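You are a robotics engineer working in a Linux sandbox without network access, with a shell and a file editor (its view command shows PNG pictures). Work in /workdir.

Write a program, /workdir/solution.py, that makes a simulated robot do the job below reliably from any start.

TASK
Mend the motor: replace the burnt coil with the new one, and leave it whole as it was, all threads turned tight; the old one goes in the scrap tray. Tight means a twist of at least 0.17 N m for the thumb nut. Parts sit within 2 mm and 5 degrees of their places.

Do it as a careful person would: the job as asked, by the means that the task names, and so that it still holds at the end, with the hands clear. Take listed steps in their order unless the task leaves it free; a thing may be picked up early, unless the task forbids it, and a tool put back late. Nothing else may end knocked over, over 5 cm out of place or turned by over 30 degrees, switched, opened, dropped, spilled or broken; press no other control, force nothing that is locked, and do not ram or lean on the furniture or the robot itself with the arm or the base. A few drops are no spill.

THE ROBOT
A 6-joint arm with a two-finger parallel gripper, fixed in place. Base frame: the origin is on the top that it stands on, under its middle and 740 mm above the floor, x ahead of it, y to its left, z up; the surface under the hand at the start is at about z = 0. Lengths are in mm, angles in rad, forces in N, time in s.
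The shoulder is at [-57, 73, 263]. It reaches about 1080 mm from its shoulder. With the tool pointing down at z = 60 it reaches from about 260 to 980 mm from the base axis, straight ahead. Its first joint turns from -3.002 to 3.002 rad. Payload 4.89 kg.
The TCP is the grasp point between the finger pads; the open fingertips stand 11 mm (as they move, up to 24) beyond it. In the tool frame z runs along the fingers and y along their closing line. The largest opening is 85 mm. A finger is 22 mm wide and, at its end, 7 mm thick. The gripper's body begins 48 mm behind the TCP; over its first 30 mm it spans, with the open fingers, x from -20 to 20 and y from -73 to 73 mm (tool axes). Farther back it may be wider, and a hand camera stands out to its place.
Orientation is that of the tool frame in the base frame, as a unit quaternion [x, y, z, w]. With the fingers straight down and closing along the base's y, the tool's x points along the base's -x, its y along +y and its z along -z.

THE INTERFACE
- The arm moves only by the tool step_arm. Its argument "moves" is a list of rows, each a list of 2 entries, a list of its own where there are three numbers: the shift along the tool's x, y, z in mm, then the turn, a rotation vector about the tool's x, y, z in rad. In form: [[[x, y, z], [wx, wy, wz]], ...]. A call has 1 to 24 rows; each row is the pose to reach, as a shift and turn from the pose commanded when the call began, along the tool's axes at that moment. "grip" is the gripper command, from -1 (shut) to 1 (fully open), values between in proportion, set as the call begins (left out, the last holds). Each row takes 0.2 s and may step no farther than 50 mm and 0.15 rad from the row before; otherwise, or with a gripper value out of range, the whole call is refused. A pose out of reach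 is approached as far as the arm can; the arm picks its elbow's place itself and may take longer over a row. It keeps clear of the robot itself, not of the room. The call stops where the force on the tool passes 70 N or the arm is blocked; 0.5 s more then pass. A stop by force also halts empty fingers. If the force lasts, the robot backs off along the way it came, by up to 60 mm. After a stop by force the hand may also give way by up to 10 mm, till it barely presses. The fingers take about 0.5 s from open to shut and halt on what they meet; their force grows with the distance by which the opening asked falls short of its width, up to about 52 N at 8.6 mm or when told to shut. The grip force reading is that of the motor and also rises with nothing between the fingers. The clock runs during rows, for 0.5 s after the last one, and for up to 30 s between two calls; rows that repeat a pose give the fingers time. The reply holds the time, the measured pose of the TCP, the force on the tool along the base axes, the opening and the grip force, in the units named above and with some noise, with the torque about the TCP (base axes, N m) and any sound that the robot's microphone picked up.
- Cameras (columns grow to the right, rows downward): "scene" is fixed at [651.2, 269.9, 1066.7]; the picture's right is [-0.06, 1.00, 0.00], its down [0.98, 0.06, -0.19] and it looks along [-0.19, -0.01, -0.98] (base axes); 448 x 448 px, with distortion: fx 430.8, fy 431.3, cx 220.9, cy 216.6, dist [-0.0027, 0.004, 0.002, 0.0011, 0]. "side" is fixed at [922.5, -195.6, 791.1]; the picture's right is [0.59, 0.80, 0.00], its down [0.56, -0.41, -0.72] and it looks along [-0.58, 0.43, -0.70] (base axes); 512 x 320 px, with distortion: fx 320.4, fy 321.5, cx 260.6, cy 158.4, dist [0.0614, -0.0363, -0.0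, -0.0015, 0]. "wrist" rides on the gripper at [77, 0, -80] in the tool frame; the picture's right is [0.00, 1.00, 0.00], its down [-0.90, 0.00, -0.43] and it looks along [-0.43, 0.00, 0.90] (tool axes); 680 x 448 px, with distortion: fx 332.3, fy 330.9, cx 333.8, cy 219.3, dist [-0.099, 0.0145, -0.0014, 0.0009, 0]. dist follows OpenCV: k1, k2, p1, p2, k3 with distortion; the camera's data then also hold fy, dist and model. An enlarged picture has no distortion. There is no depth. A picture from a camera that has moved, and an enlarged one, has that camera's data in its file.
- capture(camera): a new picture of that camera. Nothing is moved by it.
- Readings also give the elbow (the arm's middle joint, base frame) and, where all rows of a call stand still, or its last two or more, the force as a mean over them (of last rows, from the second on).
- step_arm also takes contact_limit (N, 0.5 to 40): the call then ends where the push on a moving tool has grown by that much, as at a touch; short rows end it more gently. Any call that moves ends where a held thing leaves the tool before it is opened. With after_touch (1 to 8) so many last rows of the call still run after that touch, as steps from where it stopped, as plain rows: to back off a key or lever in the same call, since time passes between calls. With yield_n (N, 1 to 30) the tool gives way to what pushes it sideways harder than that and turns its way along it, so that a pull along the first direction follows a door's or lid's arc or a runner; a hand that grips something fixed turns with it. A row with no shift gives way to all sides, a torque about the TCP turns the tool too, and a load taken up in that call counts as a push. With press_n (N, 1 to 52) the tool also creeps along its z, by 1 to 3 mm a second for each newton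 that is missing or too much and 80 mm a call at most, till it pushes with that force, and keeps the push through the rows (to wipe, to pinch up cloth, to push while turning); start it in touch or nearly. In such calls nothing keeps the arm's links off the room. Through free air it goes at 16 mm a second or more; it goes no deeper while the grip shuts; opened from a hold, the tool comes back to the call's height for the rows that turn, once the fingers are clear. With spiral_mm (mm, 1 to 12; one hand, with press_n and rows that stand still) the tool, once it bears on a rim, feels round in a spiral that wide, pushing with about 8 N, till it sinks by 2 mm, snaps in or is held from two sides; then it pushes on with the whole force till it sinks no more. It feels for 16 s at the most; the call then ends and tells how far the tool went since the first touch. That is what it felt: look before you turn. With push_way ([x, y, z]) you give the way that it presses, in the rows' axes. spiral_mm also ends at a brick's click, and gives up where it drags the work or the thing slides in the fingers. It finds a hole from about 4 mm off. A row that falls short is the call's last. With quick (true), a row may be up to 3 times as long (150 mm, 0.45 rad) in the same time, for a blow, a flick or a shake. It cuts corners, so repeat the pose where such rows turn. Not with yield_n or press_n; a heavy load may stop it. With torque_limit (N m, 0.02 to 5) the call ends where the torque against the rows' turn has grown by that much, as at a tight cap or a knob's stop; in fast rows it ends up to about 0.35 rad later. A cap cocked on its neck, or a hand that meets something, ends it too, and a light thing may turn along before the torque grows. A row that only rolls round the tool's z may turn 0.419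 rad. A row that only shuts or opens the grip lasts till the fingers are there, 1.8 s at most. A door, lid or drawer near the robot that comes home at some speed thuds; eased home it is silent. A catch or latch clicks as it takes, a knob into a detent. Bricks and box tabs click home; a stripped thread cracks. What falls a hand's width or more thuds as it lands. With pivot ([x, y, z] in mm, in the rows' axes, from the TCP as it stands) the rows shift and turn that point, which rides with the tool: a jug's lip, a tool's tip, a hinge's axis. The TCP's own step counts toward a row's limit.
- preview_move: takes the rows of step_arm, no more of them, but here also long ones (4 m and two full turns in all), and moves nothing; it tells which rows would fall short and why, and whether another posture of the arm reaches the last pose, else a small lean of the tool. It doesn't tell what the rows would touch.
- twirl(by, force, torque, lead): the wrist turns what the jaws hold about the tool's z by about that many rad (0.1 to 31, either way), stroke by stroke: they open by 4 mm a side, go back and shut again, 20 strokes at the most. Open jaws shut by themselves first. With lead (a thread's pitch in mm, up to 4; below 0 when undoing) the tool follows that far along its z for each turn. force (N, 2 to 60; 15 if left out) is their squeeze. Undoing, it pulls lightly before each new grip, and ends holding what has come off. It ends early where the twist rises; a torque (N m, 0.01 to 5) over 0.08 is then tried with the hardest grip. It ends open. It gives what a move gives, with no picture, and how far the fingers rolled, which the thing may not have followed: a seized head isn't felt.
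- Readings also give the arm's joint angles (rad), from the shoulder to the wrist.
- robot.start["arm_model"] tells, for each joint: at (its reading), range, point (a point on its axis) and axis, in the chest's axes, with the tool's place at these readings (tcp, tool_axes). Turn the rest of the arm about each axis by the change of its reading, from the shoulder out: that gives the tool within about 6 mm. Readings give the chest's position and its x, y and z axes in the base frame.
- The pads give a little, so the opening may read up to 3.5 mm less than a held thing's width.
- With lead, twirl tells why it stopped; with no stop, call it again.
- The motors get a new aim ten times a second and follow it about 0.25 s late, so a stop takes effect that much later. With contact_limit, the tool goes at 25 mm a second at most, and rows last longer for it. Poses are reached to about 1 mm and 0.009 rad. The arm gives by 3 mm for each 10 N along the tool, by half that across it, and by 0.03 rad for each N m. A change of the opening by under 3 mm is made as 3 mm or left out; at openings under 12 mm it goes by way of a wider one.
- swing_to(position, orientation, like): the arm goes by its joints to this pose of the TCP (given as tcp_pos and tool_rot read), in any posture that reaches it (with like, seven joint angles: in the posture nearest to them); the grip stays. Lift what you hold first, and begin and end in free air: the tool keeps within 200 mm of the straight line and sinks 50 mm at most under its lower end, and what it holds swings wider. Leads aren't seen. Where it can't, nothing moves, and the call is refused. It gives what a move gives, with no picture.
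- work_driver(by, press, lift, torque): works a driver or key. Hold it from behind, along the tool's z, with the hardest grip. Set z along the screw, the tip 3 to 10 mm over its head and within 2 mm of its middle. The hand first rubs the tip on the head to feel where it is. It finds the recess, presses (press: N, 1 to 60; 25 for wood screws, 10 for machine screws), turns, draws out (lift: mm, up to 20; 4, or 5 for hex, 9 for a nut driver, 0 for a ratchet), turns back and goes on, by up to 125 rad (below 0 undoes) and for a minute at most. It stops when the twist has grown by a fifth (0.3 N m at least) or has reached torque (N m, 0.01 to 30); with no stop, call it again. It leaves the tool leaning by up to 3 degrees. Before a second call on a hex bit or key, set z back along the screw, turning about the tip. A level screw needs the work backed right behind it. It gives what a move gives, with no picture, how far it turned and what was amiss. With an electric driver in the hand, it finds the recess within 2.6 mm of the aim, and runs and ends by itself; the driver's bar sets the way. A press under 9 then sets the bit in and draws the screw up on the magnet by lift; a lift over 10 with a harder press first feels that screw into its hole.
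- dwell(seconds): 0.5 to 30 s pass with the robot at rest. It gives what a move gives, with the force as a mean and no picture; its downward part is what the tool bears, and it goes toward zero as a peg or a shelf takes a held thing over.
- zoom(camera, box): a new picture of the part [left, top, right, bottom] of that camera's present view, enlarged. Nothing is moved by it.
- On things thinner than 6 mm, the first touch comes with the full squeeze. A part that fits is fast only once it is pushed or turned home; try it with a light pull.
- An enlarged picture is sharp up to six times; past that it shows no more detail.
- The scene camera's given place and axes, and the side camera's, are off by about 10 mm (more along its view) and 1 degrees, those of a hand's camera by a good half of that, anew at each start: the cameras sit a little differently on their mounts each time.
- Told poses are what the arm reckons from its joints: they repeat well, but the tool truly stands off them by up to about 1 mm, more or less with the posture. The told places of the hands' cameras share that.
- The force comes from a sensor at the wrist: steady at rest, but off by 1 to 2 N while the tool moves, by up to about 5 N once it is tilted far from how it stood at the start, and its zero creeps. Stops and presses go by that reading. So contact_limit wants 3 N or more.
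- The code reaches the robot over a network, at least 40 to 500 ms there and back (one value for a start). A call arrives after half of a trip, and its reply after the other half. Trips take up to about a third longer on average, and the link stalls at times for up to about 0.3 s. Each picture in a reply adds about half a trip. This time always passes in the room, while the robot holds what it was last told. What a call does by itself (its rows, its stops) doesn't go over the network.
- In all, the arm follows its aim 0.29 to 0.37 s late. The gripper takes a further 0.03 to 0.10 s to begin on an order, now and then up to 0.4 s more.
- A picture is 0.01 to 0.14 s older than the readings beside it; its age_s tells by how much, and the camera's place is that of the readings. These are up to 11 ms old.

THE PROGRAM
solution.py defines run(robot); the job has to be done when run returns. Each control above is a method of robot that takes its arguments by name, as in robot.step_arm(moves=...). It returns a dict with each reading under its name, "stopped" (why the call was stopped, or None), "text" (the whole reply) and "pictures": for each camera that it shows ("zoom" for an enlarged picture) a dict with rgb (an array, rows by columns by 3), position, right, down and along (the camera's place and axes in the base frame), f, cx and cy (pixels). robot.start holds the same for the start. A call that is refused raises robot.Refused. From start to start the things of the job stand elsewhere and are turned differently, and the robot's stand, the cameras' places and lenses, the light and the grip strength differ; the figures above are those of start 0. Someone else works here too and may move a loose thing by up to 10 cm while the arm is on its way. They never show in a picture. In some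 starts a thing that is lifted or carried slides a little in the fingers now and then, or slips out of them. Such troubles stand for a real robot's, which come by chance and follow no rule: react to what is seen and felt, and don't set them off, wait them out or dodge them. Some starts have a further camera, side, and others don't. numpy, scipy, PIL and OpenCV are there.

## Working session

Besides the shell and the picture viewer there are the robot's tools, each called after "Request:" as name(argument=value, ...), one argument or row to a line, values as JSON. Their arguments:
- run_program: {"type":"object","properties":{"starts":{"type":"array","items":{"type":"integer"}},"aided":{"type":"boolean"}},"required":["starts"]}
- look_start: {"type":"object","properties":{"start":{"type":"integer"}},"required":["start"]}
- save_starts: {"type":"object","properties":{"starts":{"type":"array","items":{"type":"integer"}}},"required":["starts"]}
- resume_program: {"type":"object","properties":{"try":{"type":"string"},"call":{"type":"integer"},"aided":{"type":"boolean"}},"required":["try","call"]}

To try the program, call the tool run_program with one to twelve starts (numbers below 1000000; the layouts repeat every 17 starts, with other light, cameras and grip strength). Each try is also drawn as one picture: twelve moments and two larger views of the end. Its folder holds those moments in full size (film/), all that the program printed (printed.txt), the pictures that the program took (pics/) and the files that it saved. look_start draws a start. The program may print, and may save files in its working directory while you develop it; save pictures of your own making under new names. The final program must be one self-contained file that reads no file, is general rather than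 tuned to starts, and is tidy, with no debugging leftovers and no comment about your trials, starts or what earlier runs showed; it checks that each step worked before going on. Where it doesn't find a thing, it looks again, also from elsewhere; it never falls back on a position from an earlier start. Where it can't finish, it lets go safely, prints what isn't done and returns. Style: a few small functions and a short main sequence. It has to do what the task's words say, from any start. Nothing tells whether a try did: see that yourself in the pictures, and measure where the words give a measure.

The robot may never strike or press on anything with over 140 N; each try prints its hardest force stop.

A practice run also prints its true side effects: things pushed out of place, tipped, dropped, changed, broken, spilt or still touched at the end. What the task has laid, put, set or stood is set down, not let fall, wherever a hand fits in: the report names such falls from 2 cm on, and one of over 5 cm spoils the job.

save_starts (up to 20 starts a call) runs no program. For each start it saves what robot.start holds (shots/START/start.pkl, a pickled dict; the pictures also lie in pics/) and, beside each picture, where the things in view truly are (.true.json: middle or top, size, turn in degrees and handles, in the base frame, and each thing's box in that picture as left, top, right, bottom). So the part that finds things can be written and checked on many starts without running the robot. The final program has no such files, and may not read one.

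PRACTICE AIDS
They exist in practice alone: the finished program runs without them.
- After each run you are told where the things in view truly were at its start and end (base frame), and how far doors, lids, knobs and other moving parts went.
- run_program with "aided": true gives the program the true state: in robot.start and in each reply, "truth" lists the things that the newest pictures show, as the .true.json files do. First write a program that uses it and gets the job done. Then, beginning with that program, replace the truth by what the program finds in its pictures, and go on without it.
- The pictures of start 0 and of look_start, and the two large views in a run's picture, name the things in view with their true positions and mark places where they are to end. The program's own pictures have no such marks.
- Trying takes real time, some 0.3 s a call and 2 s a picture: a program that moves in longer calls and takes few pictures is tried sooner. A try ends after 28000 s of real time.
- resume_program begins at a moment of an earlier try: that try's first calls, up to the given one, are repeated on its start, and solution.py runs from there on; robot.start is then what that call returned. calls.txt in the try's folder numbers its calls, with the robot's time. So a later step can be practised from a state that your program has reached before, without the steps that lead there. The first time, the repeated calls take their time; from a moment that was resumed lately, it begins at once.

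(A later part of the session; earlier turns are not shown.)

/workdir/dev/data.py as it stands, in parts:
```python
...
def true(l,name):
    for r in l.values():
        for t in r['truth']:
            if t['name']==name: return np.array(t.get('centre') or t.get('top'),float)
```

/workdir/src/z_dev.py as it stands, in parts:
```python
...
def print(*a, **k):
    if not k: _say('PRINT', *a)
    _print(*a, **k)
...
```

```bash
cd /workdir && cat src/e_hands.py
```

```text
# ---------------------------------------------------------------- finding, taking and setting down

# Places from which the wrist camera sees the table: x, y, height, yaw.
LOOKOUTS = [(500, 120, 400, np.pi / 2), (500, -100, 400, np.pi / 2), (700, 150, 340, 0.0),
            (460, 100, 380, 0.0), (500, 0, 400, -np.pi / 2), (450, 300, 400, np.pi / 2)]
PITCH_RANGE = (-0.55, 1.0)   # the camera limits it one way, the gripper's body the other
PLAY = 8.0                   # by how much the fingers open wider than the part that they go round
SURE = 0.6                   # the score from which a fit is trusted


def hand_points(opening):
    """Points over the fingers, the gripper's body and the camera, in the tool's frame."""
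    tip, inner = fingertip(opening), opening / 2
    fingers = [(x, side * y, z) for x in (-11, 0, 11) for side in (-1, 1)
               for z, outer in ((tip, 7), (tip - 10, 9), (tip - 20, 12), (tip - 35, 24), (-48, 31), (-75, 31))
               for y in (inner, inner + outer / 2, inner + outer)]
    palm = [(x, y, -48) for x in (-20, 0, 20) for y in np.arange(-40, 41, 10)]
    camera = [(x, y, z) for x in (50, 65, 80, 95) for y in (-24, -8, 8, 24) for z in (-66, -100)]
    body = [radius * heading(a) + z * UP for a in np.arange(12) * np.pi / 6
            for radius, z in ((40, -80), (42, -120), (45, -160))]
    return np.array(fingers + palm + camera + body, float)


def wrist_points(tool):
    """The middles of the wrist's joints, each of which takes up some 65 mm all round."""
    last = tool(-242 * UP)
    across = heading(bearing(last) - np.arcsin(94 / max(apart(last, ZERO), 94)) + np.pi / 2)
    link = np.cross(across, tool.axis)
    middle = last + 100 * link / np.linalg.norm(link)
    return np.array([last, middle, middle - 127 * across])


class Bench:
    """What is known of the things on the table, and the skills that need it."""

    def __init__(self, robot):
        self.arm = Arm(robot)
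        self.propeller, self.cover, self.nuts = propeller(), cover(), [thumb_nut(), thumb_nut()]
        self.old_coil, self.new_coil, self.tray = burnt_coil(), new_coil(), scrap_tray()
        self.parts = [self.propeller, self.cover, *self.nuts, self.old_coil, self.new_coil, self.tray]
        self.motor, self.fixtures = None, motor_solids() + backdrop_solids()
        self.table = None    # the latest map of the bare table
        self.blocked = []    # grasps at which the hand met something unseen

    def things(self, but):
        """The motor and the parts whose place is known, each as its pose and its solids."""
        known = [(p.pose, p.solids) for p in self.parts if p.pose and p not in (but, self.tray)]
        return known + [(self.motor, self.fixtures)] if self.motor else []

    # -- finding

    def view(self, part, place, height, yaw=0.0, **framing):
        back = self.motor.pos[1] + 170 if self.motor else 300
        self.arm.hover((place[0], min(place[1], back)), height, yaw)
        return self.arm.look(self.things(but=part), **framing)

    def wide_views(self, part):
        """Pictures in which to seek a part, each with the middle and reach of the search."""
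        if part.pose:
            for yaw in (0.0, np.pi / 2, -np.pi / 2):
                yield self.view(part, part.pose.pos, 340, yaw), level(self.arm.pose.pos), 300
        for x, y, height, yaw in LOOKOUTS:
            yield self.view(part, (x, y), height, yaw), level((x, y)) + 50 * heading(yaw), 420

    def floor(self, part, place):
        """The height of what would bear the part at this place."""
        if part.home and apart(place, part.home.pos) < 5:
            return part.home.pos[2]
        for under, half, height in ((self.motor, (75, 50), BASE_TOP), (self.tray.pose, (72, 57), TRAY_FLOOR)):
            if under and part is not self.tray and all(abs(under.inverse()(place)[:2]) < half):
                return height
        return 0.0

    def is_twin(self, part, pose):
        """Whether this is where the part's twin is."""
        return any(other is not part and other.name == part.name and other.pose
                   and apart(other.pose(8 * UP), pose(8 * UP)) < 15 for other in self.parts)

    def identify(self, part, guess, shots):
        """The part's pose, if these pictures show it at about the guess."""
        middle = part.middle(guess)
        found = [settle(part, guess, shots, WIDE)]
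        if found[0][1] < 0.85:
            for height in {self.floor(part, middle), 10 * round(max(0.0, part.lowest(guess)) / 10)}:
                found += sightings(part, shots, level(middle, height), 25, count=2)
        for pose, score in sorted(found, key=lambda pair: -pair[1])[:3]:
            leaning, better = fit(part, pose, shots, FREE)
            pose, score = (leaning, better) if better > score + 0.2 else (pose, score)
            above = part.lowest(pose) - self.floor(part, part.middle(pose))
            is_new = part is self.old_coil and fit(self.new_coil, pose, shots, RAISED)[1] > SURE
            if score > SURE and above > -5 and not is_new and not self.is_twin(part, pose):
                return fit(part, pose.nudged(np.r_[-above * UP, ZERO]), shots, FLAT, (3, 2))[0] if above < 3 else pose

    def examine(self, part, guess, yaw=0.0):
        """The part's pose from two enlarged pictures, if it is at about the guess."""
        middle = part.middle(guess)
        shots = [self.view(part, middle + side * heading(yaw + np.pi / 2), HIGH + max(0.0, middle[2] - 20) / 2, yaw,
                           at=middle, zoom=130 / (part.size + 30)) for side in (90, -70)]
        return self.identify(part, guess, shots)

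    def leads(self, part):
        """Poses worth a close look, each with the yaw from which it was seen."""
        if part.pose:
            yield part.pose, 0.0
        for shot, middle, half in self.wide_views(part):
            found = sightings(part, [shot], middle, half)
            if part.home and part.pose:
                for height in (BASE_TOP, part.home.pos[2]):
                    found += sightings(part, [shot], level(self.motor.pos, height), 70, count=3)
            found = [pair for pair in found if pair[1] > SURE - 0.1 and not self.is_twin(part, pair[0])]
            yield from [(pose, self.arm.yaw) for pose, _ in sorted(found, key=lambda pair: -pair[1])[:2]]

    def find(self, part):
        for guess, yaw in self.leads(part):
            pose = self.examine(part, guess, yaw)
            if pose:
                part.pose = pose
                return pose
        raise Mishap(f"the {part.name} was not found")

    # -- room

    def clearance(self, tool, opening, but):
        """How near hand and wrist come to the table, the motor or a part other than but; fingertips may go low."""
        hand, joints = tool(hand_points(opening)), wrist_points(tool)
        gaps = [hand[hand_points(opening)[:, 2] < -20, 2].min(), joints[:, 2].min() - 100]
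        for pose, solids in self.things(but):
            gaps += [min(solid.gap(pose.inverse()(hand)), solid.gap(pose.inverse()(joints)) - 65) for solid in solids]
        return min(gaps)

    def map_table(self):
        side = self.motor.pos + [30, -150, 0]
        self.arm.hover(side, 340)
        self.table = bare_table(self.arm.look(), side + [100, 0, 0], 330, 5)

    def free_spots(self, part):
        """Places to stand a part on, best first: near the motor, in easy reach and with room all round."""
        points, room = self.table
        for other in self.parts:
            if other.pose and other is not part:
                room = np.minimum(room, np.linalg.norm((points - other.pose.pos)[:, :2], axis=1) - other.size)
        to_motor = np.linalg.norm((points - self.motor.pos)[:, :2], axis=1)
        usable = (room > part.size + 15) & (to_motor > 130) & (np.linalg.norm(points, axis=1) > 385)
        cost = to_motor + 3 * np.maximum(points[:, 1] - self.motor.pos[1], 0) - 2 * np.minimum(room - part.size, 45)
        for point, *_ in self.blocked:
            usable &= np.linalg.norm((points - point)[:, :2], axis=1) > 40
        return points[usable][np.argsort(cost[usable])]

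    # -- taking

    def grasps(self, part, pose, grip):
        """Ways to take a part across its waist, as (cost, TCP, yaw, pitch).
        One that lies askew is taken so that pitching the tool will bring it as near to standing as can be."""
        if np.sin(pose.tilt) > 0.1:
            yaws = bearing(pose.axis) + np.pi * np.arange(-1, 2)
        elif part is self.cover:
            yaws = wrap(pose.yaw, np.pi) + np.pi * np.arange(-1, 2)
        else:
            yaws = np.arange(-9, 10) * np.pi / 12
        for yaw in (y for y in yaws if abs(y) < 2.4):
            lean = np.arctan2(pose.axis @ heading(yaw), pose.axis[2])
            for pitch in [np.clip(lean, *PITCH_RANGE), *np.linspace(*PITCH_RANGE, 12)]:
                slant = wrap(lean - pitch)
                left = abs(slant + np.clip(-slant, *PITCH_RANGE))
                pos = pose(grip.waist * UP) - grip.depth * tool_axes(yaw, pitch)[:, 2]
                tips = pos[2] - fingertip(grip.width) * np.cos(pitch) - 11 * abs(np.sin(pitch))
                if left <= max(0.0, pose.tilt - 0.5):
                    cost = 40 * (abs(slant) > 0.03) + 20 * abs(pitch) + 100 * left + 2 * abs(yaw)
                    yield cost, pos + max(0.0, part.lowest(pose) + 1.5 - tips) * UP, yaw, pitch

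    def best_grasp(self, part, pose, grip):
        ranked = []
        for cost, pos, yaw, pitch in self.grasps(part, pose, grip):
            tool = Pose(pos, tool_axes(yaw, pitch))
            hand = (pose.inverse() @ tool)(hand_points(grip.width + PLAY))
            gap = self.clearance(tool, grip.width + PLAY, but=part)
            cost += 8 * max(0.0, 8 - gap) + 200 * (gap < -1) + 0.3 * max(0.0, tool(-242 * UP)[1] - self.motor.pos[1])
            cost += sum(100 * (apart(pos, p) < 20 and abs(wrap(yaw - y, np.pi)) < 0.5) for p, y in self.blocked)
            if gap > -8 and min(solid.gap(hand) for solid in part.solids) > 0:
                ranked.append((cost, pos, yaw, pitch))
        for _, pos, yaw, pitch in sorted(ranked, key=lambda grasp: grasp[0])[:60]:
            if self.arm.reaches(pos, yaw, pitch):
                return pos, yaw, pitch
        raise Mishap(f"the {part.name} is out of reach")

    def descend(self, part, pos, yaw, pitch=0.0):
        """Brings the fingers, opened just wide enough, down round a part; tells by how much they stopped short."""
        arm = self.arm
        if not arm.move(pos, yaw, pitch, stride=3, contact_limit=5):
            return ZERO
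        if np.linalg.norm(arm.pose.pos - pos) > 4.5:
            self.blocked.append((pos, yaw))
            raise Mishap(f"the hand met something on its way to the {part.name}")
        arm.move(arm.pose.pos + 2 * UP, yaw, pitch)
        return arm.aim.pos - pos

    def close_on(self, part, pose, grip):
        """Shuts the fingers on a part that has this pose, and notes how it sits once they have squared it up."""
        arm = self.arm
        arm.shut(part, grip)
        seen = arm.pose.inverse() @ pose
        rot = turn(np.cross(seen.axis, seen.axis * [1, 0, 1])) @ seen.rot
        arm.load, arm.hold = part, Pose(seen(grip.waist * UP) * [1, 0, 1] - grip.waist * rot[:, 2], rot)

    def pick_up(self, part, pose):
        """Takes a loose part that has this pose and lifts it a little."""
        arm, grip = self.arm, part.grip if pose.tilt < 0.8 else part.belly
        pos, yaw, pitch = self.best_grasp(part, pose, grip)
        arm.travel(pos - APPROACH * tool_axes(yaw, pitch)[:, 2], yaw, pitch, opening=grip.width + PLAY)
        seen, score = fit(part, pose, [arm.look(self.things(but=part))], FLAT, WIDE[2:])
        shift = seen(grip.waist * UP) - pose(grip.waist * UP)
        if score < SURE - 0.15 or np.linalg.norm(shift) > 5:
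            raise Mishap(f"the {part.name} is not where it was")
        short = self.descend(part, pos + shift, yaw, pitch)
        self.close_on(part, seen.nudged(np.r_[short[2] * UP, ZERO]), grip)
        arm.rise(pos[2] + 12, stride=5)

    @property
    def slant(self):
        """The angle between the held part's axis and the tool's, about the closing line."""
        axis = self.arm.hold.axis
        return np.arctan2(-axis[0], -axis[2])

    # -- setting down

    def tool_for(self, foot, yaw, pitch):
        """The TCP that puts the held part's foot at this place."""
        return foot - tool_axes(yaw, pitch) @ self.arm.hold.pos

    def height_for(self, lowest, pitch):
        """The TCP's height that puts the lowest point of the held part at this height."""
        return lowest - (self.arm.hold(self.arm.load.corners) @ tool_axes(0, pitch).T)[:, 2].min()

    def carry(self, place, yaw, pitch=0.0):
        """Takes the held part to over place: low over the table, and high only where the way leads past the motor."""
        arm, last = self.arm, 0
        way = np.linspace(arm.aim.pos, self.tool_for(place, yaw, pitch), 30)
        near = [apart(point, self.motor.pos) < arm.load.size + 90 for point in way]
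        pitches = np.linspace(min(arm.pitch, pitch, 0.0), max(arm.pitch, pitch, 0.0), 7)
        for stop in [k for k in range(3, 26) if not near[k] and (near[k - 1] or near[k + 1])] + [29]:
            lowest = SHAFT_TOP + 12 if any(near[last:stop + 1]) else 50
            height, last = max(self.height_for(lowest, p) for p in pitches), stop
            if abs(arm.pitch) > 0.1:
                arm.travel(level(arm.aim.pos, height), arm.yaw, over=height)
            arm.travel(level(way[stop], height), yaw, over=height)
        arm.travel(arm.aim.pos, yaw, pitch, over=0)

    def set_down(self, place, yaw, pitch):
        """Lowers the held part from over place till it rests there, and draws the open fingers back.
        A part that still leans sinks onto its foot as they go."""
        arm, part = self.arm, self.arm.load
        pos = level(self.tool_for(place, yaw, pitch), self.height_for(place[2], pitch))
        if arm.aim.pos[2] > pos[2] + 60:
            arm.move(pos + 55 * UP, yaw, pitch)
        if not arm.move(pos + 10 * UP, yaw, pitch, stride=5, contact_limit=6):
            arm.move(pos - 12 * UP, yaw, pitch, stride=1.5, contact_limit=4)
        if arm.pose.pos[2] > pos[2] + 12:
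            self.blocked.append((pos, yaw))
            raise Mishap(f"something is in the way of the {part.name}")
        arm.let_go()
        arm.move(arm.aim.pos - self.retreat(part, pitch) * arm.aim.axis, yaw, pitch, stride=10)

    @staticmethod
    def retreat(part, pitch):
        return APPROACH + (1.3 * part.size if pitch > 0.5 else 0.0)

    def release_pitch(self):
        """The pitch that stands the held part up, or comes nearest to that with the hand still clear of the table."""
        body = hand_points(min(85, self.arm.width + 18))
        body = body[body[:, 2] < -20]
        for pitch in np.linspace(np.clip(-self.slant, PITCH_RANGE[0], 1.45), 0.0, 30):
            if Pose(self.height_for(0, pitch) * UP, tool_axes(0, pitch))(body)[:, 2].min() > 10:
                return pitch
        return 0.0

    def park(self):
        """Sets the held part down on a free spot, as upright as the tool can turn it."""
        arm, part, pitch = self.arm, self.arm.load, self.release_pitch()
        for spot, yaw in product(self.free_spots(part)[::7][:80], (0.0, -0.8, 0.8, -1.57, 1.57)):
            tool = Pose(level(self.tool_for(spot, yaw, pitch), self.height_for(0, pitch)), tool_axes(yaw, pitch))
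            ends = (tool, tool @ upright(-self.retreat(part, pitch) * UP))
            if all(self.clearance(end, arm.width + 18, but=part) > 9 for end in ends) and arm.reaches(tool.pos, yaw, pitch):
                self.carry(spot, yaw, pitch)
                return self.set_down(spot, yaw, pitch)
        raise Mishap(f"there is no free spot for the {part.name}")
```

```bash
cd /workdir && cat src/f_job.py; cat src/z_dev.py; cat mk.sh; cat dev/drill.py
```

```text
# ---------------------------------------------------------------- the job

LOOSE = 34.0                       # the opening at which the fingers turn freely between a nut and the shaft
SNUG, TIGHT = 0.07, 0.3            # N m; the latter with a margin over the 0.17 that the task asks for
STAGES = (0.18, 0.32, 0.45, 0.45)  # N m; the twists to which the nuts are turned, each in turn


def locate_motor(bench):
    """Finds the motor by its propeller. Two opposite views cancel the error of the camera's mount."""
    arm, part = bench.arm, bench.propeller
    for shot, middle, half in bench.wide_views(part):
        for pose, score in sightings(part, [shot], level(middle, PROPELLER_SEAT), half, count=3)[:1]:
            if score < 0.4:
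                continue
            shots = [bench.view(part, pose.pos, 300, yaw) for yaw in (np.pi / 2, -np.pi / 2)]
            views = [sightings(part, [s], level(pose.pos, PROPELLER_SEAT), 40, count=1)[0][0] for s in shots]
            pose = upright(level((views[0].pos + views[1].pos) / 2, PROPELLER_SEAT), views[0].yaw)
            pose, score = fit(part, pose, shots, FLAT, (30, 22, 16, 12, 9, 6, 4, 3, 2, 2), calibrate=True)
            if score > 0.8:
                part.home, part.pose, part.mounted = pose, pose, True
                bench.motor = upright(level(pose.pos))
                return
            arm.mount[:] = 0
    raise Mishap("the motor was not found")


def measure_motor(bench):
    """Measures the motor, and the camera's mount with it, on the cover's holes and nuts."""
    part, place = shut_cover(), level(bench.motor.pos, COVER_SEAT)
    shots = [bench.view(part, place + [0, side, 0], height, yaw) for side, height, yaw in
             ((-70, 270, 0.0), (70, 270, 0.0), (0, CLEAR, np.pi / 2), (0, CLEAR, -np.pi / 2))]
    pose, _ = best(fit(part, upright(place, yaw), shots[:2], FLAT) for yaw in np.arange(-6, 6) * np.pi / 12)
    pose, score = fit(part, upright(place, wrap(pose.yaw, np.pi)), shots, FLAT, (9, 6, 5, 4, 3, 2, 2), calibrate=True)
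    if score < 0.7:
        raise Mishap("the motor's cover was not made out")
    motor = bench.motor = upright(level(pose.pos), pose.yaw)
    seats = {bench.cover: COVER_SEAT * UP, bench.old_coil: COIL_SEAT * UP, bench.new_coil: COIL_SEAT * UP,
             bench.nuts[0]: (-STUD, 0, NUT_SEAT), bench.nuts[1]: (STUD, 0, NUT_SEAT)}
    for part, seat in seats.items():
        part.home = motor @ upright(seat)
        if part is not bench.new_coil:
            part.pose, part.mounted = part.home, True
    bench.propeller.home = upright(motor(PROPELLER_SEAT * UP), bench.propeller.home.yaw)


def straddle(bench, part, foot):
    """Brings the open fingers down round a part on the motor whose foot is at this height."""
    arm, pos, yaw = bench.arm, level(part.home.pos, foot + part.grip.height), bench.motor.yaw
    arm.travel(pos + 30 * UP, yaw, opening=part.grip.width + PLAY)
    bench.descend(part, pos, yaw)


def is_fast(arm):
    """Tries the gripped part with a light pull; one that is loose stays lifted."""
    start = arm.aim.pos
    held = arm.move(start + 6 * UP, stride=1, contact_limit=5)
    if held:
        arm.move(start)
    return held


def stroke(arm, nut, angle):
    """Takes a new grip on a nut and turns it by this angle; tells whether it met resistance."""
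    if abs(arm.wrist + angle) > WRIST_END + 0.01:
        arm.jaws(LOOSE)
        arm.roll(-np.copysign(WRIST_END, angle) - arm.wrist)
    arm.shut(nut)
    if angle > 0:
        return arm.roll(angle, screw=True, torque_limit=0.15)
    return arm.roll(angle, screw=arm.aim.pos[2] < THREAD_TOP + nut.grip.height, torque_limit=0.7)


def unscrew(arm, nut):
    for _ in range(14):
        stroke(arm, nut, -2 * WRIST_END)
        if arm.aim.pos[2] > THREAD_TOP + nut.grip.height - 0.6 and not is_fast(arm):
            return
    raise Mishap("a thumb nut does not come off")


def take(bench, part):
    """Gets a part into the fingers, off its shaft or stud or from where it lies."""
    arm, pose = bench.arm, part.pose if part.mounted else bench.find(part)
    if apart(pose.pos, part.home.pos) > 5 or pose.tilt > 0.15:
        return bench.pick_up(part, pose)
    straddle(bench, part, pose.pos[2])
    if part in bench.nuts:
        unscrew(arm, part)
        pose = upright(arm.pose.pos - part.grip.height * UP)
    bench.close_on(part, pose, part.grip)
    part.mounted = False
    arm.rise(bench.height_for((STUD_TOP if part in bench.nuts else SHAFT_TOP) + 12, 0), stride=6)


def fetch(bench, part):
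    """Gets a part into the fingers in line with the tool, standing it up first if need be."""
    for _ in range(5):
        take(bench, part)
        if abs(bench.slant) < 0.1:
            return
        bench.park()
    raise Mishap(f"the {part.name} could not be stood up")


def remove(bench, part):
    bench.map_table()
    take(bench, part)
    bench.park()


def is_scrapped(bench):
    inside = bench.find(bench.tray).inverse()(bench.old_coil.middle(bench.find(bench.old_coil)))
    return abs(inside[0]) < 55 and abs(inside[1]) < 40 and inside[2] < 38


def scrap_old_coil(bench):
    coil = bench.old_coil
    if not coil.mounted and is_scrapped(bench):
        return
    place = level(bench.find(bench.tray).pos, TRAY_FLOOR)
    fetch(bench, coil)
    bench.carry(place, 0.0)
    bench.set_down(place, 0.0, 0.0)
    if not is_scrapped(bench):
        raise Mishap("the burnt coil is not in the scrap tray")


def insert(bench, part, top, seat):
    """Fetches a part and lowers it over the shaft or stud that ends at the height top, till its foot is at seat."""
    arm, home = bench.arm, part.home
    bench.map_table()
    fetch(bench, part)
    yaw = wrap(home.yaw - Pose(ZERO, tool_axes(0) @ arm.hold.rot).yaw, part.period) if part.period else home.yaw
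    pitch = -bench.slant if abs(bench.slant) > 0.02 else 0.0
    bench.carry(home.pos, yaw)
    arm.move(bench.tool_for(level(home.pos, top + 10), yaw, pitch), yaw, pitch)
    foot = home.pos
    for _ in range(4):
        arm.move(bench.tool_for(level(foot, seat - 2), yaw, pitch), yaw, pitch, stride=2, contact_limit=6)
        if (arm.pose @ arm.hold).pos[2] < seat + 2:
            return
        arm.step([STILL] * 3, press_n=6, spiral_mm=4)
        foot = (arm.pose @ arm.hold).pos
    if foot[2] > seat + 4.5:
        raise Mishap(f"the {part.name} does not go into its place")


def confirm_seated(bench, part):
    """Lets go of a part on the motor and sees that it sits in its place."""
    home = part.home
    bench.arm.let_go()
    pose = bench.examine(part, home) or bench.examine(part, home, np.pi / 2)
    if not pose or apart(pose.pos, home.pos) > 2.5 or pose.pos[2] > home.pos[2] + 3 or pose.tilt > 0.08:
        part.pose = pose or part.pose
        raise Mishap(f"the {part.name} does not sit in its place")
    part.pose, part.mounted = home, True


def refit(bench, part):
    insert(bench, part, SHAFT_TOP, part.home.pos[2])
    confirm_seated(bench, part)


def fit_nut(bench, nut):
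    """Starts a nut on its stud and runs it down to just short of the cover."""
    arm = bench.arm
    if nut.mounted:
        return
    insert(bench, nut, STUD_TOP, THREAD_TOP)
    arm.load, nut.pose = None, upright(level(nut.home.pos, THREAD_TOP))
    first = WRIST_END - arm.wrist
    arm.roll(first, screw=True)
    arm.jaws(LOOSE)
    arm.move(level(nut.home.pos, THREAD_TOP + nut.grip.height - 0.4))
    stroke(arm, nut, 2 * WRIST_END)
    if not is_fast(arm):
        arm.jaws(LOOSE)
        raise Mishap("a thumb nut has not taken its thread")
    nut.pose, nut.mounted = nut.home, True
    for angle in np.full(5, (34 - first - 2 * WRIST_END) / 5):
        if stroke(arm, nut, angle):
            break
    arm.jaws(LOOSE)
    arm.roll(-arm.wrist)


def run_down(bench, nut):
    """Turns a nut on till it bears on the cover."""
    straddle(bench, nut, NUT_SEAT)
    for _ in range(4):
        if "torque asked for" in str(bench.arm.twirl(by=16, lead=PITCH, force=25, torque=SNUG)["stopped"]):
            return
    raise Mishap("a thumb nut does not come down")


def tighten(bench, nut, goal):
    """Turns a nut on by small steps till the wrist feels this twist; tells the greatest twist felt."""
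    arm = bench.arm
    straddle(bench, nut, NUT_SEAT)
    zero, twists = arm.reply["ft_torque"][2], [0.0]
    arm.shut(nut)
    while twists[-1] < goal and len(twists) < 50:
        arm.step([(ZERO, np.clip((goal - twists[-1]) / 6, 0.025, 0.05) * UP)] * 2)
        twists.append(arm.reply["ft_torque"][2] - zero)
    arm.jaws(LOOSE)
    return max(twists)


def tighten_nuts(bench):
    """A nut that comes down alone tips the cover, so both are eased again and then tightened by turns."""
    for nut, ease in zip(bench.nuts, (0.8, 0.5)):
        run_down(bench, nut)
        stroke(bench.arm, nut, -ease)
        bench.arm.jaws(LOOSE)
    twists = [tighten(bench, nut, goal) for goal in STAGES for nut in bench.nuts]
    if min(twists[-2:]) < TIGHT:
        raise Mishap("the thumb nuts do not come tight")


def press_home(bench, part):
    """Presses on top of a part with the shut fingers, ever harder; tells whether it snapped in."""
    arm, top = bench.arm, level(part.home.pos, part.home.pos[2] + part.height + fingertip(0))
    arm.rise(top[2] + 12)
    arm.jaws(0)
    arm.move(top - 3 * UP, stride=1.5, contact_limit=4)
    for force in (25, 38, 52):
        arm.step([STILL] * 8, press_n=force)
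        snapped = "snap" in arm.reply["text"]
        if snapped:
            break
    arm.rise(top[2] + 15)
    return snapped


def fit_propeller(bench):
    arm, part = bench.arm, bench.propeller
    insert(bench, part, SHAFT_TOP, PROPELLER_SEAT + 1.5)
    arm.let_go()
    if not press_home(bench, part):
        straddle(bench, part, PROPELLER_SEAT)
        arm.shut(part)
        if not is_fast(arm):
            raise Mishap("the propeller has not snapped onto the shaft")
    confirm_seated(bench, part)


def tidy_up(bench):
    """After a mishap: backs out, and sets down whatever is still held."""
    arm = bench.arm
    if arm.load:
        if apart(arm.pose.pos, bench.motor.pos) < 70:
            arm.rise(bench.height_for(SHAFT_TOP + 12, arm.pitch), stride=6)
        bench.park()
    else:
        arm.jaws(max(arm.width + 10, LOOSE))
        arm.step([(-back * UP, ZERO) for back in (10, 20, 30, 40, 40)])
        arm.move(level(arm.aim.pos, max(arm.aim.pos[2], CLEAR)), arm.yaw, stride=20)


def attempt(bench, step, *args):
    """Does a step, and again after a mishap; tells whether it got done."""
    for count in range(8):
        try:
            if count:
                tidy_up(bench)
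            step(bench, *args)
            return True
        except (Mishap, bench.arm.robot.Refused) as mishap:
            print(f"Trouble: {mishap}.")
    return False


def plan(bench):
    return [("finding the motor", locate_motor),
            ("taking off the propeller", remove, bench.propeller),
            ("measuring the motor", measure_motor),
            *[("taking off a thumb nut", remove, nut) for nut in bench.nuts],
            ("taking off the cover", remove, bench.cover),
            ("scrapping the burnt coil", scrap_old_coil),
            ("fitting the new coil", refit, bench.new_coil),
            ("fitting the cover", refit, bench.cover),
            *[("fitting a thumb nut", fit_nut, nut) for nut in bench.nuts],
            ("tightening the thumb nuts", tighten_nuts),
            ("fitting the propeller", fit_propeller),
            ("checking the scrap tray", scrap_old_coil)]


def run(robot):
    bench = Bench(robot)
    steps = plan(bench)
    while steps and attempt(bench, *steps[0][1:]):
        steps.pop(0)
    if steps:
        attempt(bench, tidy_up)
        print("Not done: " + "; ".join(step[0] for step in steps) + ".")
    else:
        print("The motor is mended.")


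# ================= development hooks =================
import pickle, time, functools
np.set_printoptions(suppress=True, precision=2, linewidth=200)
_log = open('log.txt', 'w', buffering=1)
_state = {'t': 0.0, 'calls': 0, 'truth': [], 'bench': None}
def _say(*a): print('%6.1f #%d' % (_state['t'], _state['calls']), *a, file=_log)
_print = print
def print(*a, **k):
    if not k: _say('PRINT', *a)
    _print(*a, **k)
def _show(p): return 'None' if p is None else '%s tilt %.1f yaw %.1f' % (p.pos, np.degrees(p.tilt), np.degrees(p.yaw))
class _Robot:
    def __init__(s, r): s._r = r; s.start = r.start; s.Refused = r.Refused
    def __getattr__(s, name):
        f = getattr(s._r, name)
        def g(**k):
            _state['calls'] += 1
            assert _state['t'] < _state.get('limit', 2000) and _state['calls'] < 3000, 'watchdog'
            r = f(**k)
            _state['t'] = r.get('t', _state['t'])
            if name == 'step_arm':
                heard = [l for l in r['text'].split('\n') if 'heard' in l or 'spiral' in l or 'felt' in l or 'sank' in l]
                _say('   step', len(k['moves']), {a: (round(b, 2) if isinstance(b, float) else b) for a, b in k.items() if a != 'moves'}, r['tcp_pos'], 'j6', r['joint angles'][-1], 'F', r['ft_force'], 'Tz', r['ft_torque'][2], 'w', r['width'], (r['stopped'] or '')[:70], heard or '')
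            if name == 'twirl':
                _say('  twirl', k, r['tcp_pos'], r.get('fingers rolled'), r['stopped'], [l for l in r['text'].split('\n') if 'heard' in l] or '')
            if name in ('capture', 'zoom'):
                _state['truth'] = r.get('truth', []); _state['pic'] = r['pictures']['wrist' if name == 'capture' else 'zoom']
            return r
        return g
def _truth(name):
    return ' | '.join('%s tilt %s yaw %s z %s' % (t.get('centre'), t.get('tilt'), t.get('yaw'), t.get('foot_top_z')) for t in _state['truth'] if name.split()[-1] in t['name'] and (name.split()[-1] != 'coil' or name in t['name']))
_shots = []
_look = Arm.look
def _look2(self, screens=(), **k):
    s = _look(self, screens, **k); s.call = _state['calls']
    names = {id(p.solids): p.name for p in _state['bench'].parts}
    _shots.append(dict(call=s.call, screens=[(tuple(q), names.get(id(so), 'motor')) for q, so in screens], at=k.get('at'), cam={k: v for k, v in _state['pic'].items() if k != 'rgb'}, tool=tuple(self.pose), width=self.width, mount=self.mount.copy(), truth=_state['truth'], load=self.load and self.load.name, hold=self.load and tuple(self.hold)))
    return s
Arm.look = _look2
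_sightings = sightings
def sightings(part, shots, *a, **k):
    r = _sightings(part, shots, *a, **k)
    _say('  sight', part.name, [s.call for s in shots], '; '.join('%s %.2f' % (_show(p), s) for p, s in r[:3]))
    return r
_fit = fit
def fit(*a, **k):
    r = _fit(*a, **k); _state['score'] = r[1]
    if k.get('calibrate'): _say('  calib', _show(r[0]), round(r[1], 2), a[2][0].mount[:3], np.degrees(a[2][0].mount[3:]))
    return r
def _wrap(owner, name, post):
    f = owner[name] if isinstance(owner, dict) else getattr(owner, name)
    @functools.wraps(f)
    def g(*a, **k):
        r = f(*a, **k); post(r, *a); return r
    if isinstance(owner, dict): owner[name] = g
    else: setattr(owner, name, g)
_wrap(Bench, 'examine', lambda r, b, part, *a: _say(' examine', part.name, _show(r), 'mid', r and part.middle(r), 'TRUE', _truth(part.name)))
_wrap(Bench, 'best_grasp', lambda r, b, part, pose, grip: _say(' grasp', part.name, r[0], np.degrees(r[1:])))
_wrap(globals(), 'tighten', lambda r, b, n, g: _say(' tighten', n.home.pos[0].round(), g, round(r, 2), 'j6', b.arm.wrist))
_wrap(Bench, 'descend', lambda r, b, *a: r.any() and _say(' descend short', r))
_wrap(Bench, 'set_down', lambda r, b, place, yaw, pitch: _say(' set', place, np.degrees([yaw, pitch])))
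_attempt = attempt
def attempt(bench, step, *args):
    _state['bench'] = bench
    _say('STEP', step.__name__, *[a.name for a in args])
    try: return _attempt(bench, step, *args)
    finally: pickle.dump(_shots, open('shots.pkl', 'wb'))
_run = run
def run(robot):
    try: _run(_Robot(robot))
    except Exception as e:
        import traceback; _say('CRASH', traceback.format_exc()); _print('CRASH', repr(e)[:150]); return
    if _state['bench'] and 'truth' in robot.start:
        arm = _state['bench'].arm; arm.look()
        for n in ('propeller', 'nut', 'cover', 'new coil', 'rotor'): _say('END', n, _truth(n))
#!/bin/bash
cd /workdir; cat src/[a-f]_*.py > solution.py
[ "$1" = final ] || cat src/z_dev.py $1 >> solution.py
python3 -m pyflakes solution.py 2>/dev/null; python3 -c "import runpy,os; os.chdir('/tmp'); runpy.run_path('/workdir/solution.py')"; wc -l solution.py; date


# dev only: drop a part askew again and again, and fetch it each time
_state['limit'] = 2600
def _toss(bench, part, rng):
    arm = bench.arm
    spot = [s for s in bench.free_spots(part)[::7] if s[0] > 430][int(rng.integers(0, 6))]
    pitch, yaw = rng.uniform(*PITCHES), rng.uniform(-1.2, 1.2)
    bench.carry(spot, yaw)
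    arm.travel(level(spot, rng.uniform(*HEIGHTS[part.name])), yaw, pitch, over=0)
    arm.load = None; arm.jaws(85); part.pose = upright(level(spot))
    arm.move(level(arm.aim.pos, 260), yaw)
    arm.look(); _say('DROP', part.name, round(np.degrees(pitch)), _truth(part.name))
def _drill(bench, part):
    rng = np.random.default_rng(int(bench.arm.robot.start['pictures']['wrist']['rgb'].sum()) % 100000)
    bench.map_table()
    for k in range(ROUNDS):
        t0 = _state['t']
        if not attempt(bench, fetch, part): _say('RESULT FAILED', part.name); return
        _say('RESULT ok', part.name, round(_state['t'] - t0))
        if k < ROUNDS - 1 and _state['t'] < 1500: _toss(bench, part, rng)
        else: break
    bench.park()
_plan = plan
def plan(bench):
    kind = KINDS[int(bench.arm.robot.start['pictures']['wrist']['rgb'].sum()) % len(KINDS)]
    n, part = {'p': (3, bench.propeller), 'k': (3, bench.new_coil), 'n': (4, bench.nuts[0]), 'c': (6, bench.cover)}[kind]
    return _plan(bench)[:n] + [('x', _drill, part)]
ROUNDS, PITCHES = 7, (0.6, 1.45)
HEIGHTS = {'thumb nut': (90, 150), 'cover': (100, 160), 'new coil': (80, 100), 'propeller': (140, 200)}
KINDS = 'pknnc'
```

```bash
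cd /workdir && cat dev/ed.py && cat dev/dsum.sh dev/sum.sh && ls runs | tail -15 && python3 - <<'E'
import json,glob
f=sorted(glob.glob('shots/*/pics/*scene*.true.json'))[:1] or sorted(glob.glob('shots/*/*.true.json'))[:1]
print(f)
d=json.load(open(f[0]))
for t in (d if isinstance(d,list) else d.get('things',d)): print({k:v for k,v in t.items() if k not in('box',)})
E
```

```text
def sub(p, old, new):
    s=open(p).read(); assert s.count(old)==1,(p,old[:60],s.count(old)); open(p,'w').write(s.replace(old,new))
def between(p, a, b, new):
    s=open(p).read(); assert s.count(a)==1,(p,a,s.count(a)); i=s.index(a); j=s.index(b,i); open(p,'w').write(s[:i]+new+s[j:])
G,P,V,A,H,J,Z=['/workdir/src/'+n+'.py' for n in ('a_head','b_parts','c_vision','d_arm','e_hands','f_job','z_dev')]
#!/bin/bash
for d in /workdir/runs/$1_start*; do echo "== $(basename $d)"; grep -E 'PRINT|DROP|RESULT|CRASH|Error|passed its limit|crack| grasp ' $d/log.txt | sed -E 's/^ *([0-9]+)\.[0-9] /\1 /; s/PRINT Trouble: //; s/ +/ /g' | cut -c1-${2:-130}; done
#!/bin/bash
# usage: sum.sh RUN  -> troubles per start
for d in /workdir/runs/$1_start*; do echo "== $(basename $d)"; grep -E 'PRINT|DROP|CRASH|Error|descend short|passed its limit|crack' $d/log.txt | cut -c1-${2:-150}; done
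035_start42
035_start43
035_start44
035_start45
035_start46
035_start47
036_start48
036_start49
036_start50
036_start51
036_start52
036_start53
036_start54
036_start55
037_start54
['shots/0/pics/000_scene.true.json']
{'name': 'new coil', 'centre': [461.0, 218.0, 20.0], 'size': [58.0, 58.0, 40.0], 'yaw': 20.0, 'tilt': 0, 'foot_top_z': [0.0, 40.0]}
{'name': 'motor cover', 'centre': [300.0, 200.0, 81.0], 'size': [116.0, 66.0, 35.0], 'yaw': 0.0, 'tilt': 0, 'foot_top_z': [63.0, 98.0]}
{'name': 'thumb nut', 'centre': [254.0, 200.0, 93.0], 'size': [25.0, 25.0, 16.0], 'yaw': 0.0, 'tilt': 0, 'foot_top_z': [85.0, 101.0]}
{'name': 'thumb nut', 'centre': [346.0, 200.0, 93.0], 'size': [25.0, 25.0, 16.0], 'yaw': 0.0, 'tilt': 0, 'foot_top_z': [85.0, 101.0]}
{'name': 'fan propeller', 'centre': [299.0, 214.0, 134.0], 'size': [161.0, 149.0, 36.0], 'yaw': 0.0, 'tilt': 0, 'foot_top_z': [116.0, 152.0]}
{'name': 'burnt coil', 'centre': [300.0, 200.0, 58.0], 'size': [58.0, 58.0, 40.0], 'yaw': 0.0, 'tilt': 0, 'foot_top_z': [38.0, 78.0]}
{'name': 'motor scrap', 'top': [699.0, 188.0, 4.0], 'size': [144.0, 114.0], 'yaw': -34.0}
{'name': 'fan motor leaflet', 'centre': [252.0, 496.0, 133.0], 'size': [420.0, 193.0, 265.0], 'yaw': -10.0, 'tilt': 0, 'foot_top_z': [0.0, 265.0]}
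```

View /workdir/start0/pics/000_side.png

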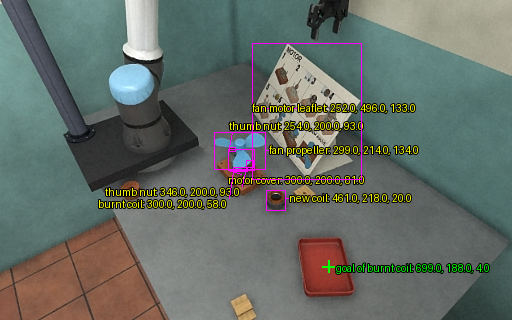

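```bash
cd /workdir && dev/dsum.sh 036 | head -150
```

```text
== 036_start48
34 #18 step 16 {'contact_limit': 4} [384.3, 15.2, 43.1] j6 -0.374 F [-0.1, 0.2, -0.3] Tz 0.02 w 33.6 stopped in row 10: the force 
162 #86 grasp thumb nut [489.55 200.41 30.41] [30. -0.09]
173 #92 RESULT ok thumb nut 16
185 #98 DROP thumb nut 70 [400.0, 118.0, 8.0] tilt 0 yaw -15.0 z [0.0, 16.0] | [396.0, 200.0, 93.0] tilt 0 yaw 0.0 z [85.0, 101.0]
203 #110 grasp thumb nut [399.72 117.91 30.4 ] [75. -0.]
217 #116 RESULT ok thumb nut 32
229 #123 DROP thumb nut 56 [559.0, 177.0, 8.0] tilt 0 yaw -69.0 z [0.0, 16.0] | [396.0, 200.0, 93.0] tilt 0 yaw 0.0 z [85.0, 101.0
234 #129 grasp thumb nut [559.65 177.79 30.4 ] [ 0. -0.]
246 #135 RESULT ok thumb nut 17
256 #141 DROP thumb nut 77 [590.0, 196.0, 8.0] tilt 180 yaw -99.0 z [0.0, 16.0] | [396.0, 200.0, 93.0] tilt 0 yaw 0.0 z [85.0, 101
260 #147 grasp thumb nut [580.9 191.37 27.5 ] [ 30. -31.51]
273 #153 there is no free spot for the thumb nut.
273 #153 there is no free spot for the thumb nut.
273 #153 there is no free spot for the thumb nut.
273 #153 there is no free spot for the thumb nut.
273 #153 there is no free spot for the thumb nut.
273 #153 there is no free spot for the thumb nut.
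273 #153 there is no free spot for the thumb nut.
273 #153 there is no free spot for the thumb nut.
273 #153 RESULT FAILED thumb nut
273 #153 PRINT The motor is mended.
== 036_start49
321 #145 grasp cover [685.25 54.26 48.17] [-0.26 0. ]
334 #151 RESULT ok cover 18
334 #151 CRASH Traceback (most recent call last):
IndexError: list index out of range
== 036_start50
279 #145 grasp cover [715.11 50.91 48.17] [-0.09 0. ]
290 #151 RESULT ok cover 14
300 #157 DROP cover 69 [710.0, 179.0, 23.0] tilt 9 yaw -43.0 z [-5.0, 50.0]
305 #163 grasp cover [714.65 176.41 52.91] [-36.53 8.85]
323 #169 RESULT ok cover 24
335 #176 DROP cover 70 [667.0, 264.0, 33.0] tilt 151 yaw -70.0 z [-9.0, 76.0]
650 #238 the cover was not found.
1005 #306 the cover was not found.
1376 #378 the cover was not found.
1699 #442 the cover was not found.
1893 #478 the arm was stopped on its way.
2210 #542 the cover was not found.
2356 #574 the arm was stopped on its way.
2360 #577 the arm was stopped on its way.
2360 #577 RESULT FAILED cover
2360 #577 PRINT The motor is mended.
== 036_start51
174 #86 grasp thumb nut [430.2 151.42 30.41] [ 0. -0.21]
186 #92 RESULT ok thumb nut 16
195 #98 DROP thumb nut 50 
216 #110 grasp thumb nut [450.17 163.87 30.4 ] [15. -0.]
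229 #116 RESULT ok thumb nut 34
239 #122 DROP thumb nut 35 [503.0, -1.0, 12.0] tilt 90 yaw -52.0 z [-5.0, 28.0] | [346.0, 200.0, 93.0] tilt 0 yaw 0.0 z [85.0, 101
259 #134 grasp thumb nut [492.57 -8.6 29.18] [ 37.91 -31.51]
298 #156 grasp thumb nut [493.75 115.91 30.4 ] [ 0. -0.06]
310 #162 RESULT ok thumb nut 72
321 #168 DROP thumb nut 71 [529.0, 82.0, 8.0] tilt 0 yaw -42.0 z [0.0, 16.0] | [346.0, 200.0, 93.0] tilt 0 yaw 0.0 z [85.0, 101.0]
327 #174 grasp thumb nut [528.72 82.81 30.4 ] [ 0. -0.]
340 #180 RESULT ok thumb nut 19
350 #186 DROP thumb nut 47 [477.0, 58.0, 8.0] tilt 180 yaw -46.0 z [0.0, 16.0] | [346.0, 200.0, 93.0] tilt 0 yaw 0.0 z [85.0, 101.
369 #199 grasp thumb nut [467.17 61.04 27.5 ] [-15. -31.51]
383 #205 there is no free spot for the thumb nut.
383 #205 there is no free spot for the thumb nut.
383 #205 there is no free spot for the thumb nut.
383 #205 there is no free spot for the thumb nut.
383 #205 there is no free spot for the thumb nut.
383 #205 there is no free spot for the thumb nut.
383 #205 there is no free spot for the thumb nut.
383 #205 there is no free spot for the thumb nut.
383 #205 RESULT FAILED thumb nut
383 #205 PRINT The motor is mended.
== 036_start52
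67 #40 grasp new coil [617.81 124.85 54.4 ] [0. 0.]
80 #46 RESULT ok new coil 22
89 #52 DROP new coil 45 [509.0, 187.0, 20.0] tilt 0 yaw -124.0 z [0.0, 40.0]
94 #58 grasp new coil [508.3 187.56 54.4 ] [ 0. -0.]
106 #64 RESULT ok new coil 17
117 #71 DROP new coil 70 [597.0, 201.0, 20.0] tilt 180 yaw -48.0 z [0.0, 40.0]
122 #77 grasp new coil [596.32 201.19 54.4 ] [0. 0.]
127 #80 the new coil is not where it was.
143 #95 grasp new coil [568.92 109.85 54.4 ] [0. 0.]
155 #101 RESULT ok new coil 38
164 #107 DROP new coil 36 
170 #113 grasp new coil [510.7 242.95 54.4 ] [0. 0.]
182 #119 RESULT ok new coil 18
193 #126 DROP new coil 43 [483.0, 82.0, 20.0] tilt 180 yaw -71.0 z [0.0, 40.0]
198 #132 grasp new coil [482.58 82.27 54.4 ] [0. 0.]
210 #138 RESULT ok new coil 17
219 #144 DROP new coil 37 [519.0, 156.0, 20.0] tilt 180 yaw 0.0 z [0.0, 40.0]
225 #150 grasp new coil [517.67 156.84 54.4 ] [0. 0.]
237 #156 RESULT ok new coil 18
246 #162 DROP new coil 67 [522.0, 171.0, 29.0] tilt 90 yaw 110.0 z [0.0, 58.0]
251 #168 grasp new coil [518.06 170.05 38.17] [ 19.48 -23.44]
287 #190 grasp new coil [548.75 201.29 54.4 ] [0. 0.]
299 #196 RESULT ok new coil 53
308 #202 PRINT The motor is mended.
== 036_start53
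74 #38 grasp propeller [421.35 16.69 42.62] [ 0. -0.23]
88 #44 RESULT ok propeller 19
101 #50 DROP propeller 79 [479.0, -52.0, 18.0] tilt 0 yaw 3.0 z [0.0, 36.0]
117 #62 grasp propeller [482.67 -65.73 42.5 ] [ 0. -0.]
131 #68 RESULT ok propeller 30
131 #68 CRASH Traceback (most recent call last):
IndexError: list index out of range
== 036_start54
162 #84 grasp thumb nut [489.75 201.59 30.42] [30. -0.18]
173 #90 RESULT ok thumb nut 16
184 #96 DROP thumb nut 81 [527.0, 12.0, 8.0] tilt 0 yaw 74.0 z [0.0, 16.0] | [396.0, 200.0, 93.0] tilt 0 yaw 0.0 z [85.0, 101.0]
210 #110 grasp thumb nut [526.58 12.72 30.4 ] [0. 0.]
223 #116 RESULT ok thumb nut 39
234 #122 DROP thumb nut 82 [449.0, 251.0, 12.0] tilt 90 yaw -66.0 z [-5.0, 28.0] | [396.0, 200.0, 93.0] tilt 0 yaw 0.0 z [85.0, 10
252 #134 grasp thumb nut [466.8 259.16 23.59] [24.27 57.3 ]
289 #155 grasp thumb nut [459.65 127.57 30.45] [ 0. -0.09]
300 #161 RESULT ok thumb nut 66
311 #167 DROP thumb nut 63 [506.0, -7.0, 12.0] tilt 90 yaw -72.0 z [-5.0, 28.0] | [396.0, 200.0, 93.0] tilt 0 yaw 0.0 z [85.0, 101
328 #179 grasp thumb nut [524.19 -0.36 23.59] [18.04 57.3 ]
365 #200 grasp thumb nut [460. 126.84 30.45] [ 0. -0.36]
377 #206 RESULT ok thumb nut 67
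387 #212 DROP thumb nut 40 [457.0, 129.0, 12.0] tilt 90 yaw -140.0 z [-5.0, 28.0] | [396.0, 200.0, 93.0] tilt 0 yaw 0.0 z [85.0, 1
392 #218 grasp thumb nut [465.13 120.62 29.18] [130.27 -31.51]
421 #231 something is in the way of the thumb nut.
432 #238 something is in the way of the thumb nut.
456 #254 grasp thumb nut [555.67 201.01 30.4 ] [ 0. -0.]
468 #260 RESULT ok thumb nut 82
478 #266 DROP thumb nut 63 [500.0, 204.0, 12.0] tilt 90 yaw 67.0 z [-5.0, 28.0] | [396.0, 200.0, 93.0] tilt 0 yaw 0.0 z [85.0, 101
497 #278 grasp thumb nut [490.17 209.15 30.47] [-22.9 -23.44]
520 #291 something is in the way of the thumb nut.
545 #307 grasp thumb nut [528.46 46.15 30.41] [0. 0.1]
557 #313 RESULT ok thumb nut 79
568 #319 DROP thumb nut 73 [538.0, 61.0, 8.0] tilt 180 yaw 130.0 z [0.0, 16.0] | [396.0, 200.0, 93.0] tilt 0 yaw 0.0 z [85.0, 101.
574 #325 grasp thumb nut [527.09 61.38 27.5 ] [ 0. -31.51]
587 #331 there is no free spot for the thumb nut.
587 #331 there is no free spot for the thumb nut.
587 #331 there is no free spot for the thumb nut.
587 #331 there is no free spot for the thumb nut.
587 #331 there is no free spot for the thumb nut.
587 #331 there is no free spot for the thumb nut.
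587 #331 there is no free spot for the thumb nut.
587 #331 there is no free spot for the thumb nut.
587 #331 RESULT FAILED thumb nut
587 #331 PRINT The motor is mended.
== 036_start55
63 #38 grasp propeller [420.45 65.36 42.53] [0. 0.]
75 #44 RESULT ok propeller 15
84 #50 DROP propeller 59 [550.0, 69.0, 18.0] tilt 0 yaw 4.0 z [0.0, 36.0]
89 #56 grasp propeller [552.74 55.1 42.5 ] [ 0. -0.]
101 #62 RESULT ok propeller 17
112 #68 DROP propeller 82 [469.0, 161.0, 26.0] tilt 11 yaw -41.0 z [-11.0, 63.0]
124 #80 grasp propeller [457.37 147.22 47.1 ] [ 30.56 -11.66]
135 #86 RESULT ok propeller 23
147 #94 DROP propeller 45 [580.0, 20.0, 18.0] tilt 0 yaw -52.0 z [0.0, 36.0]
152 #100 grasp propeller [569.5 11.13 42.5 ] [ 0. -0.]
```

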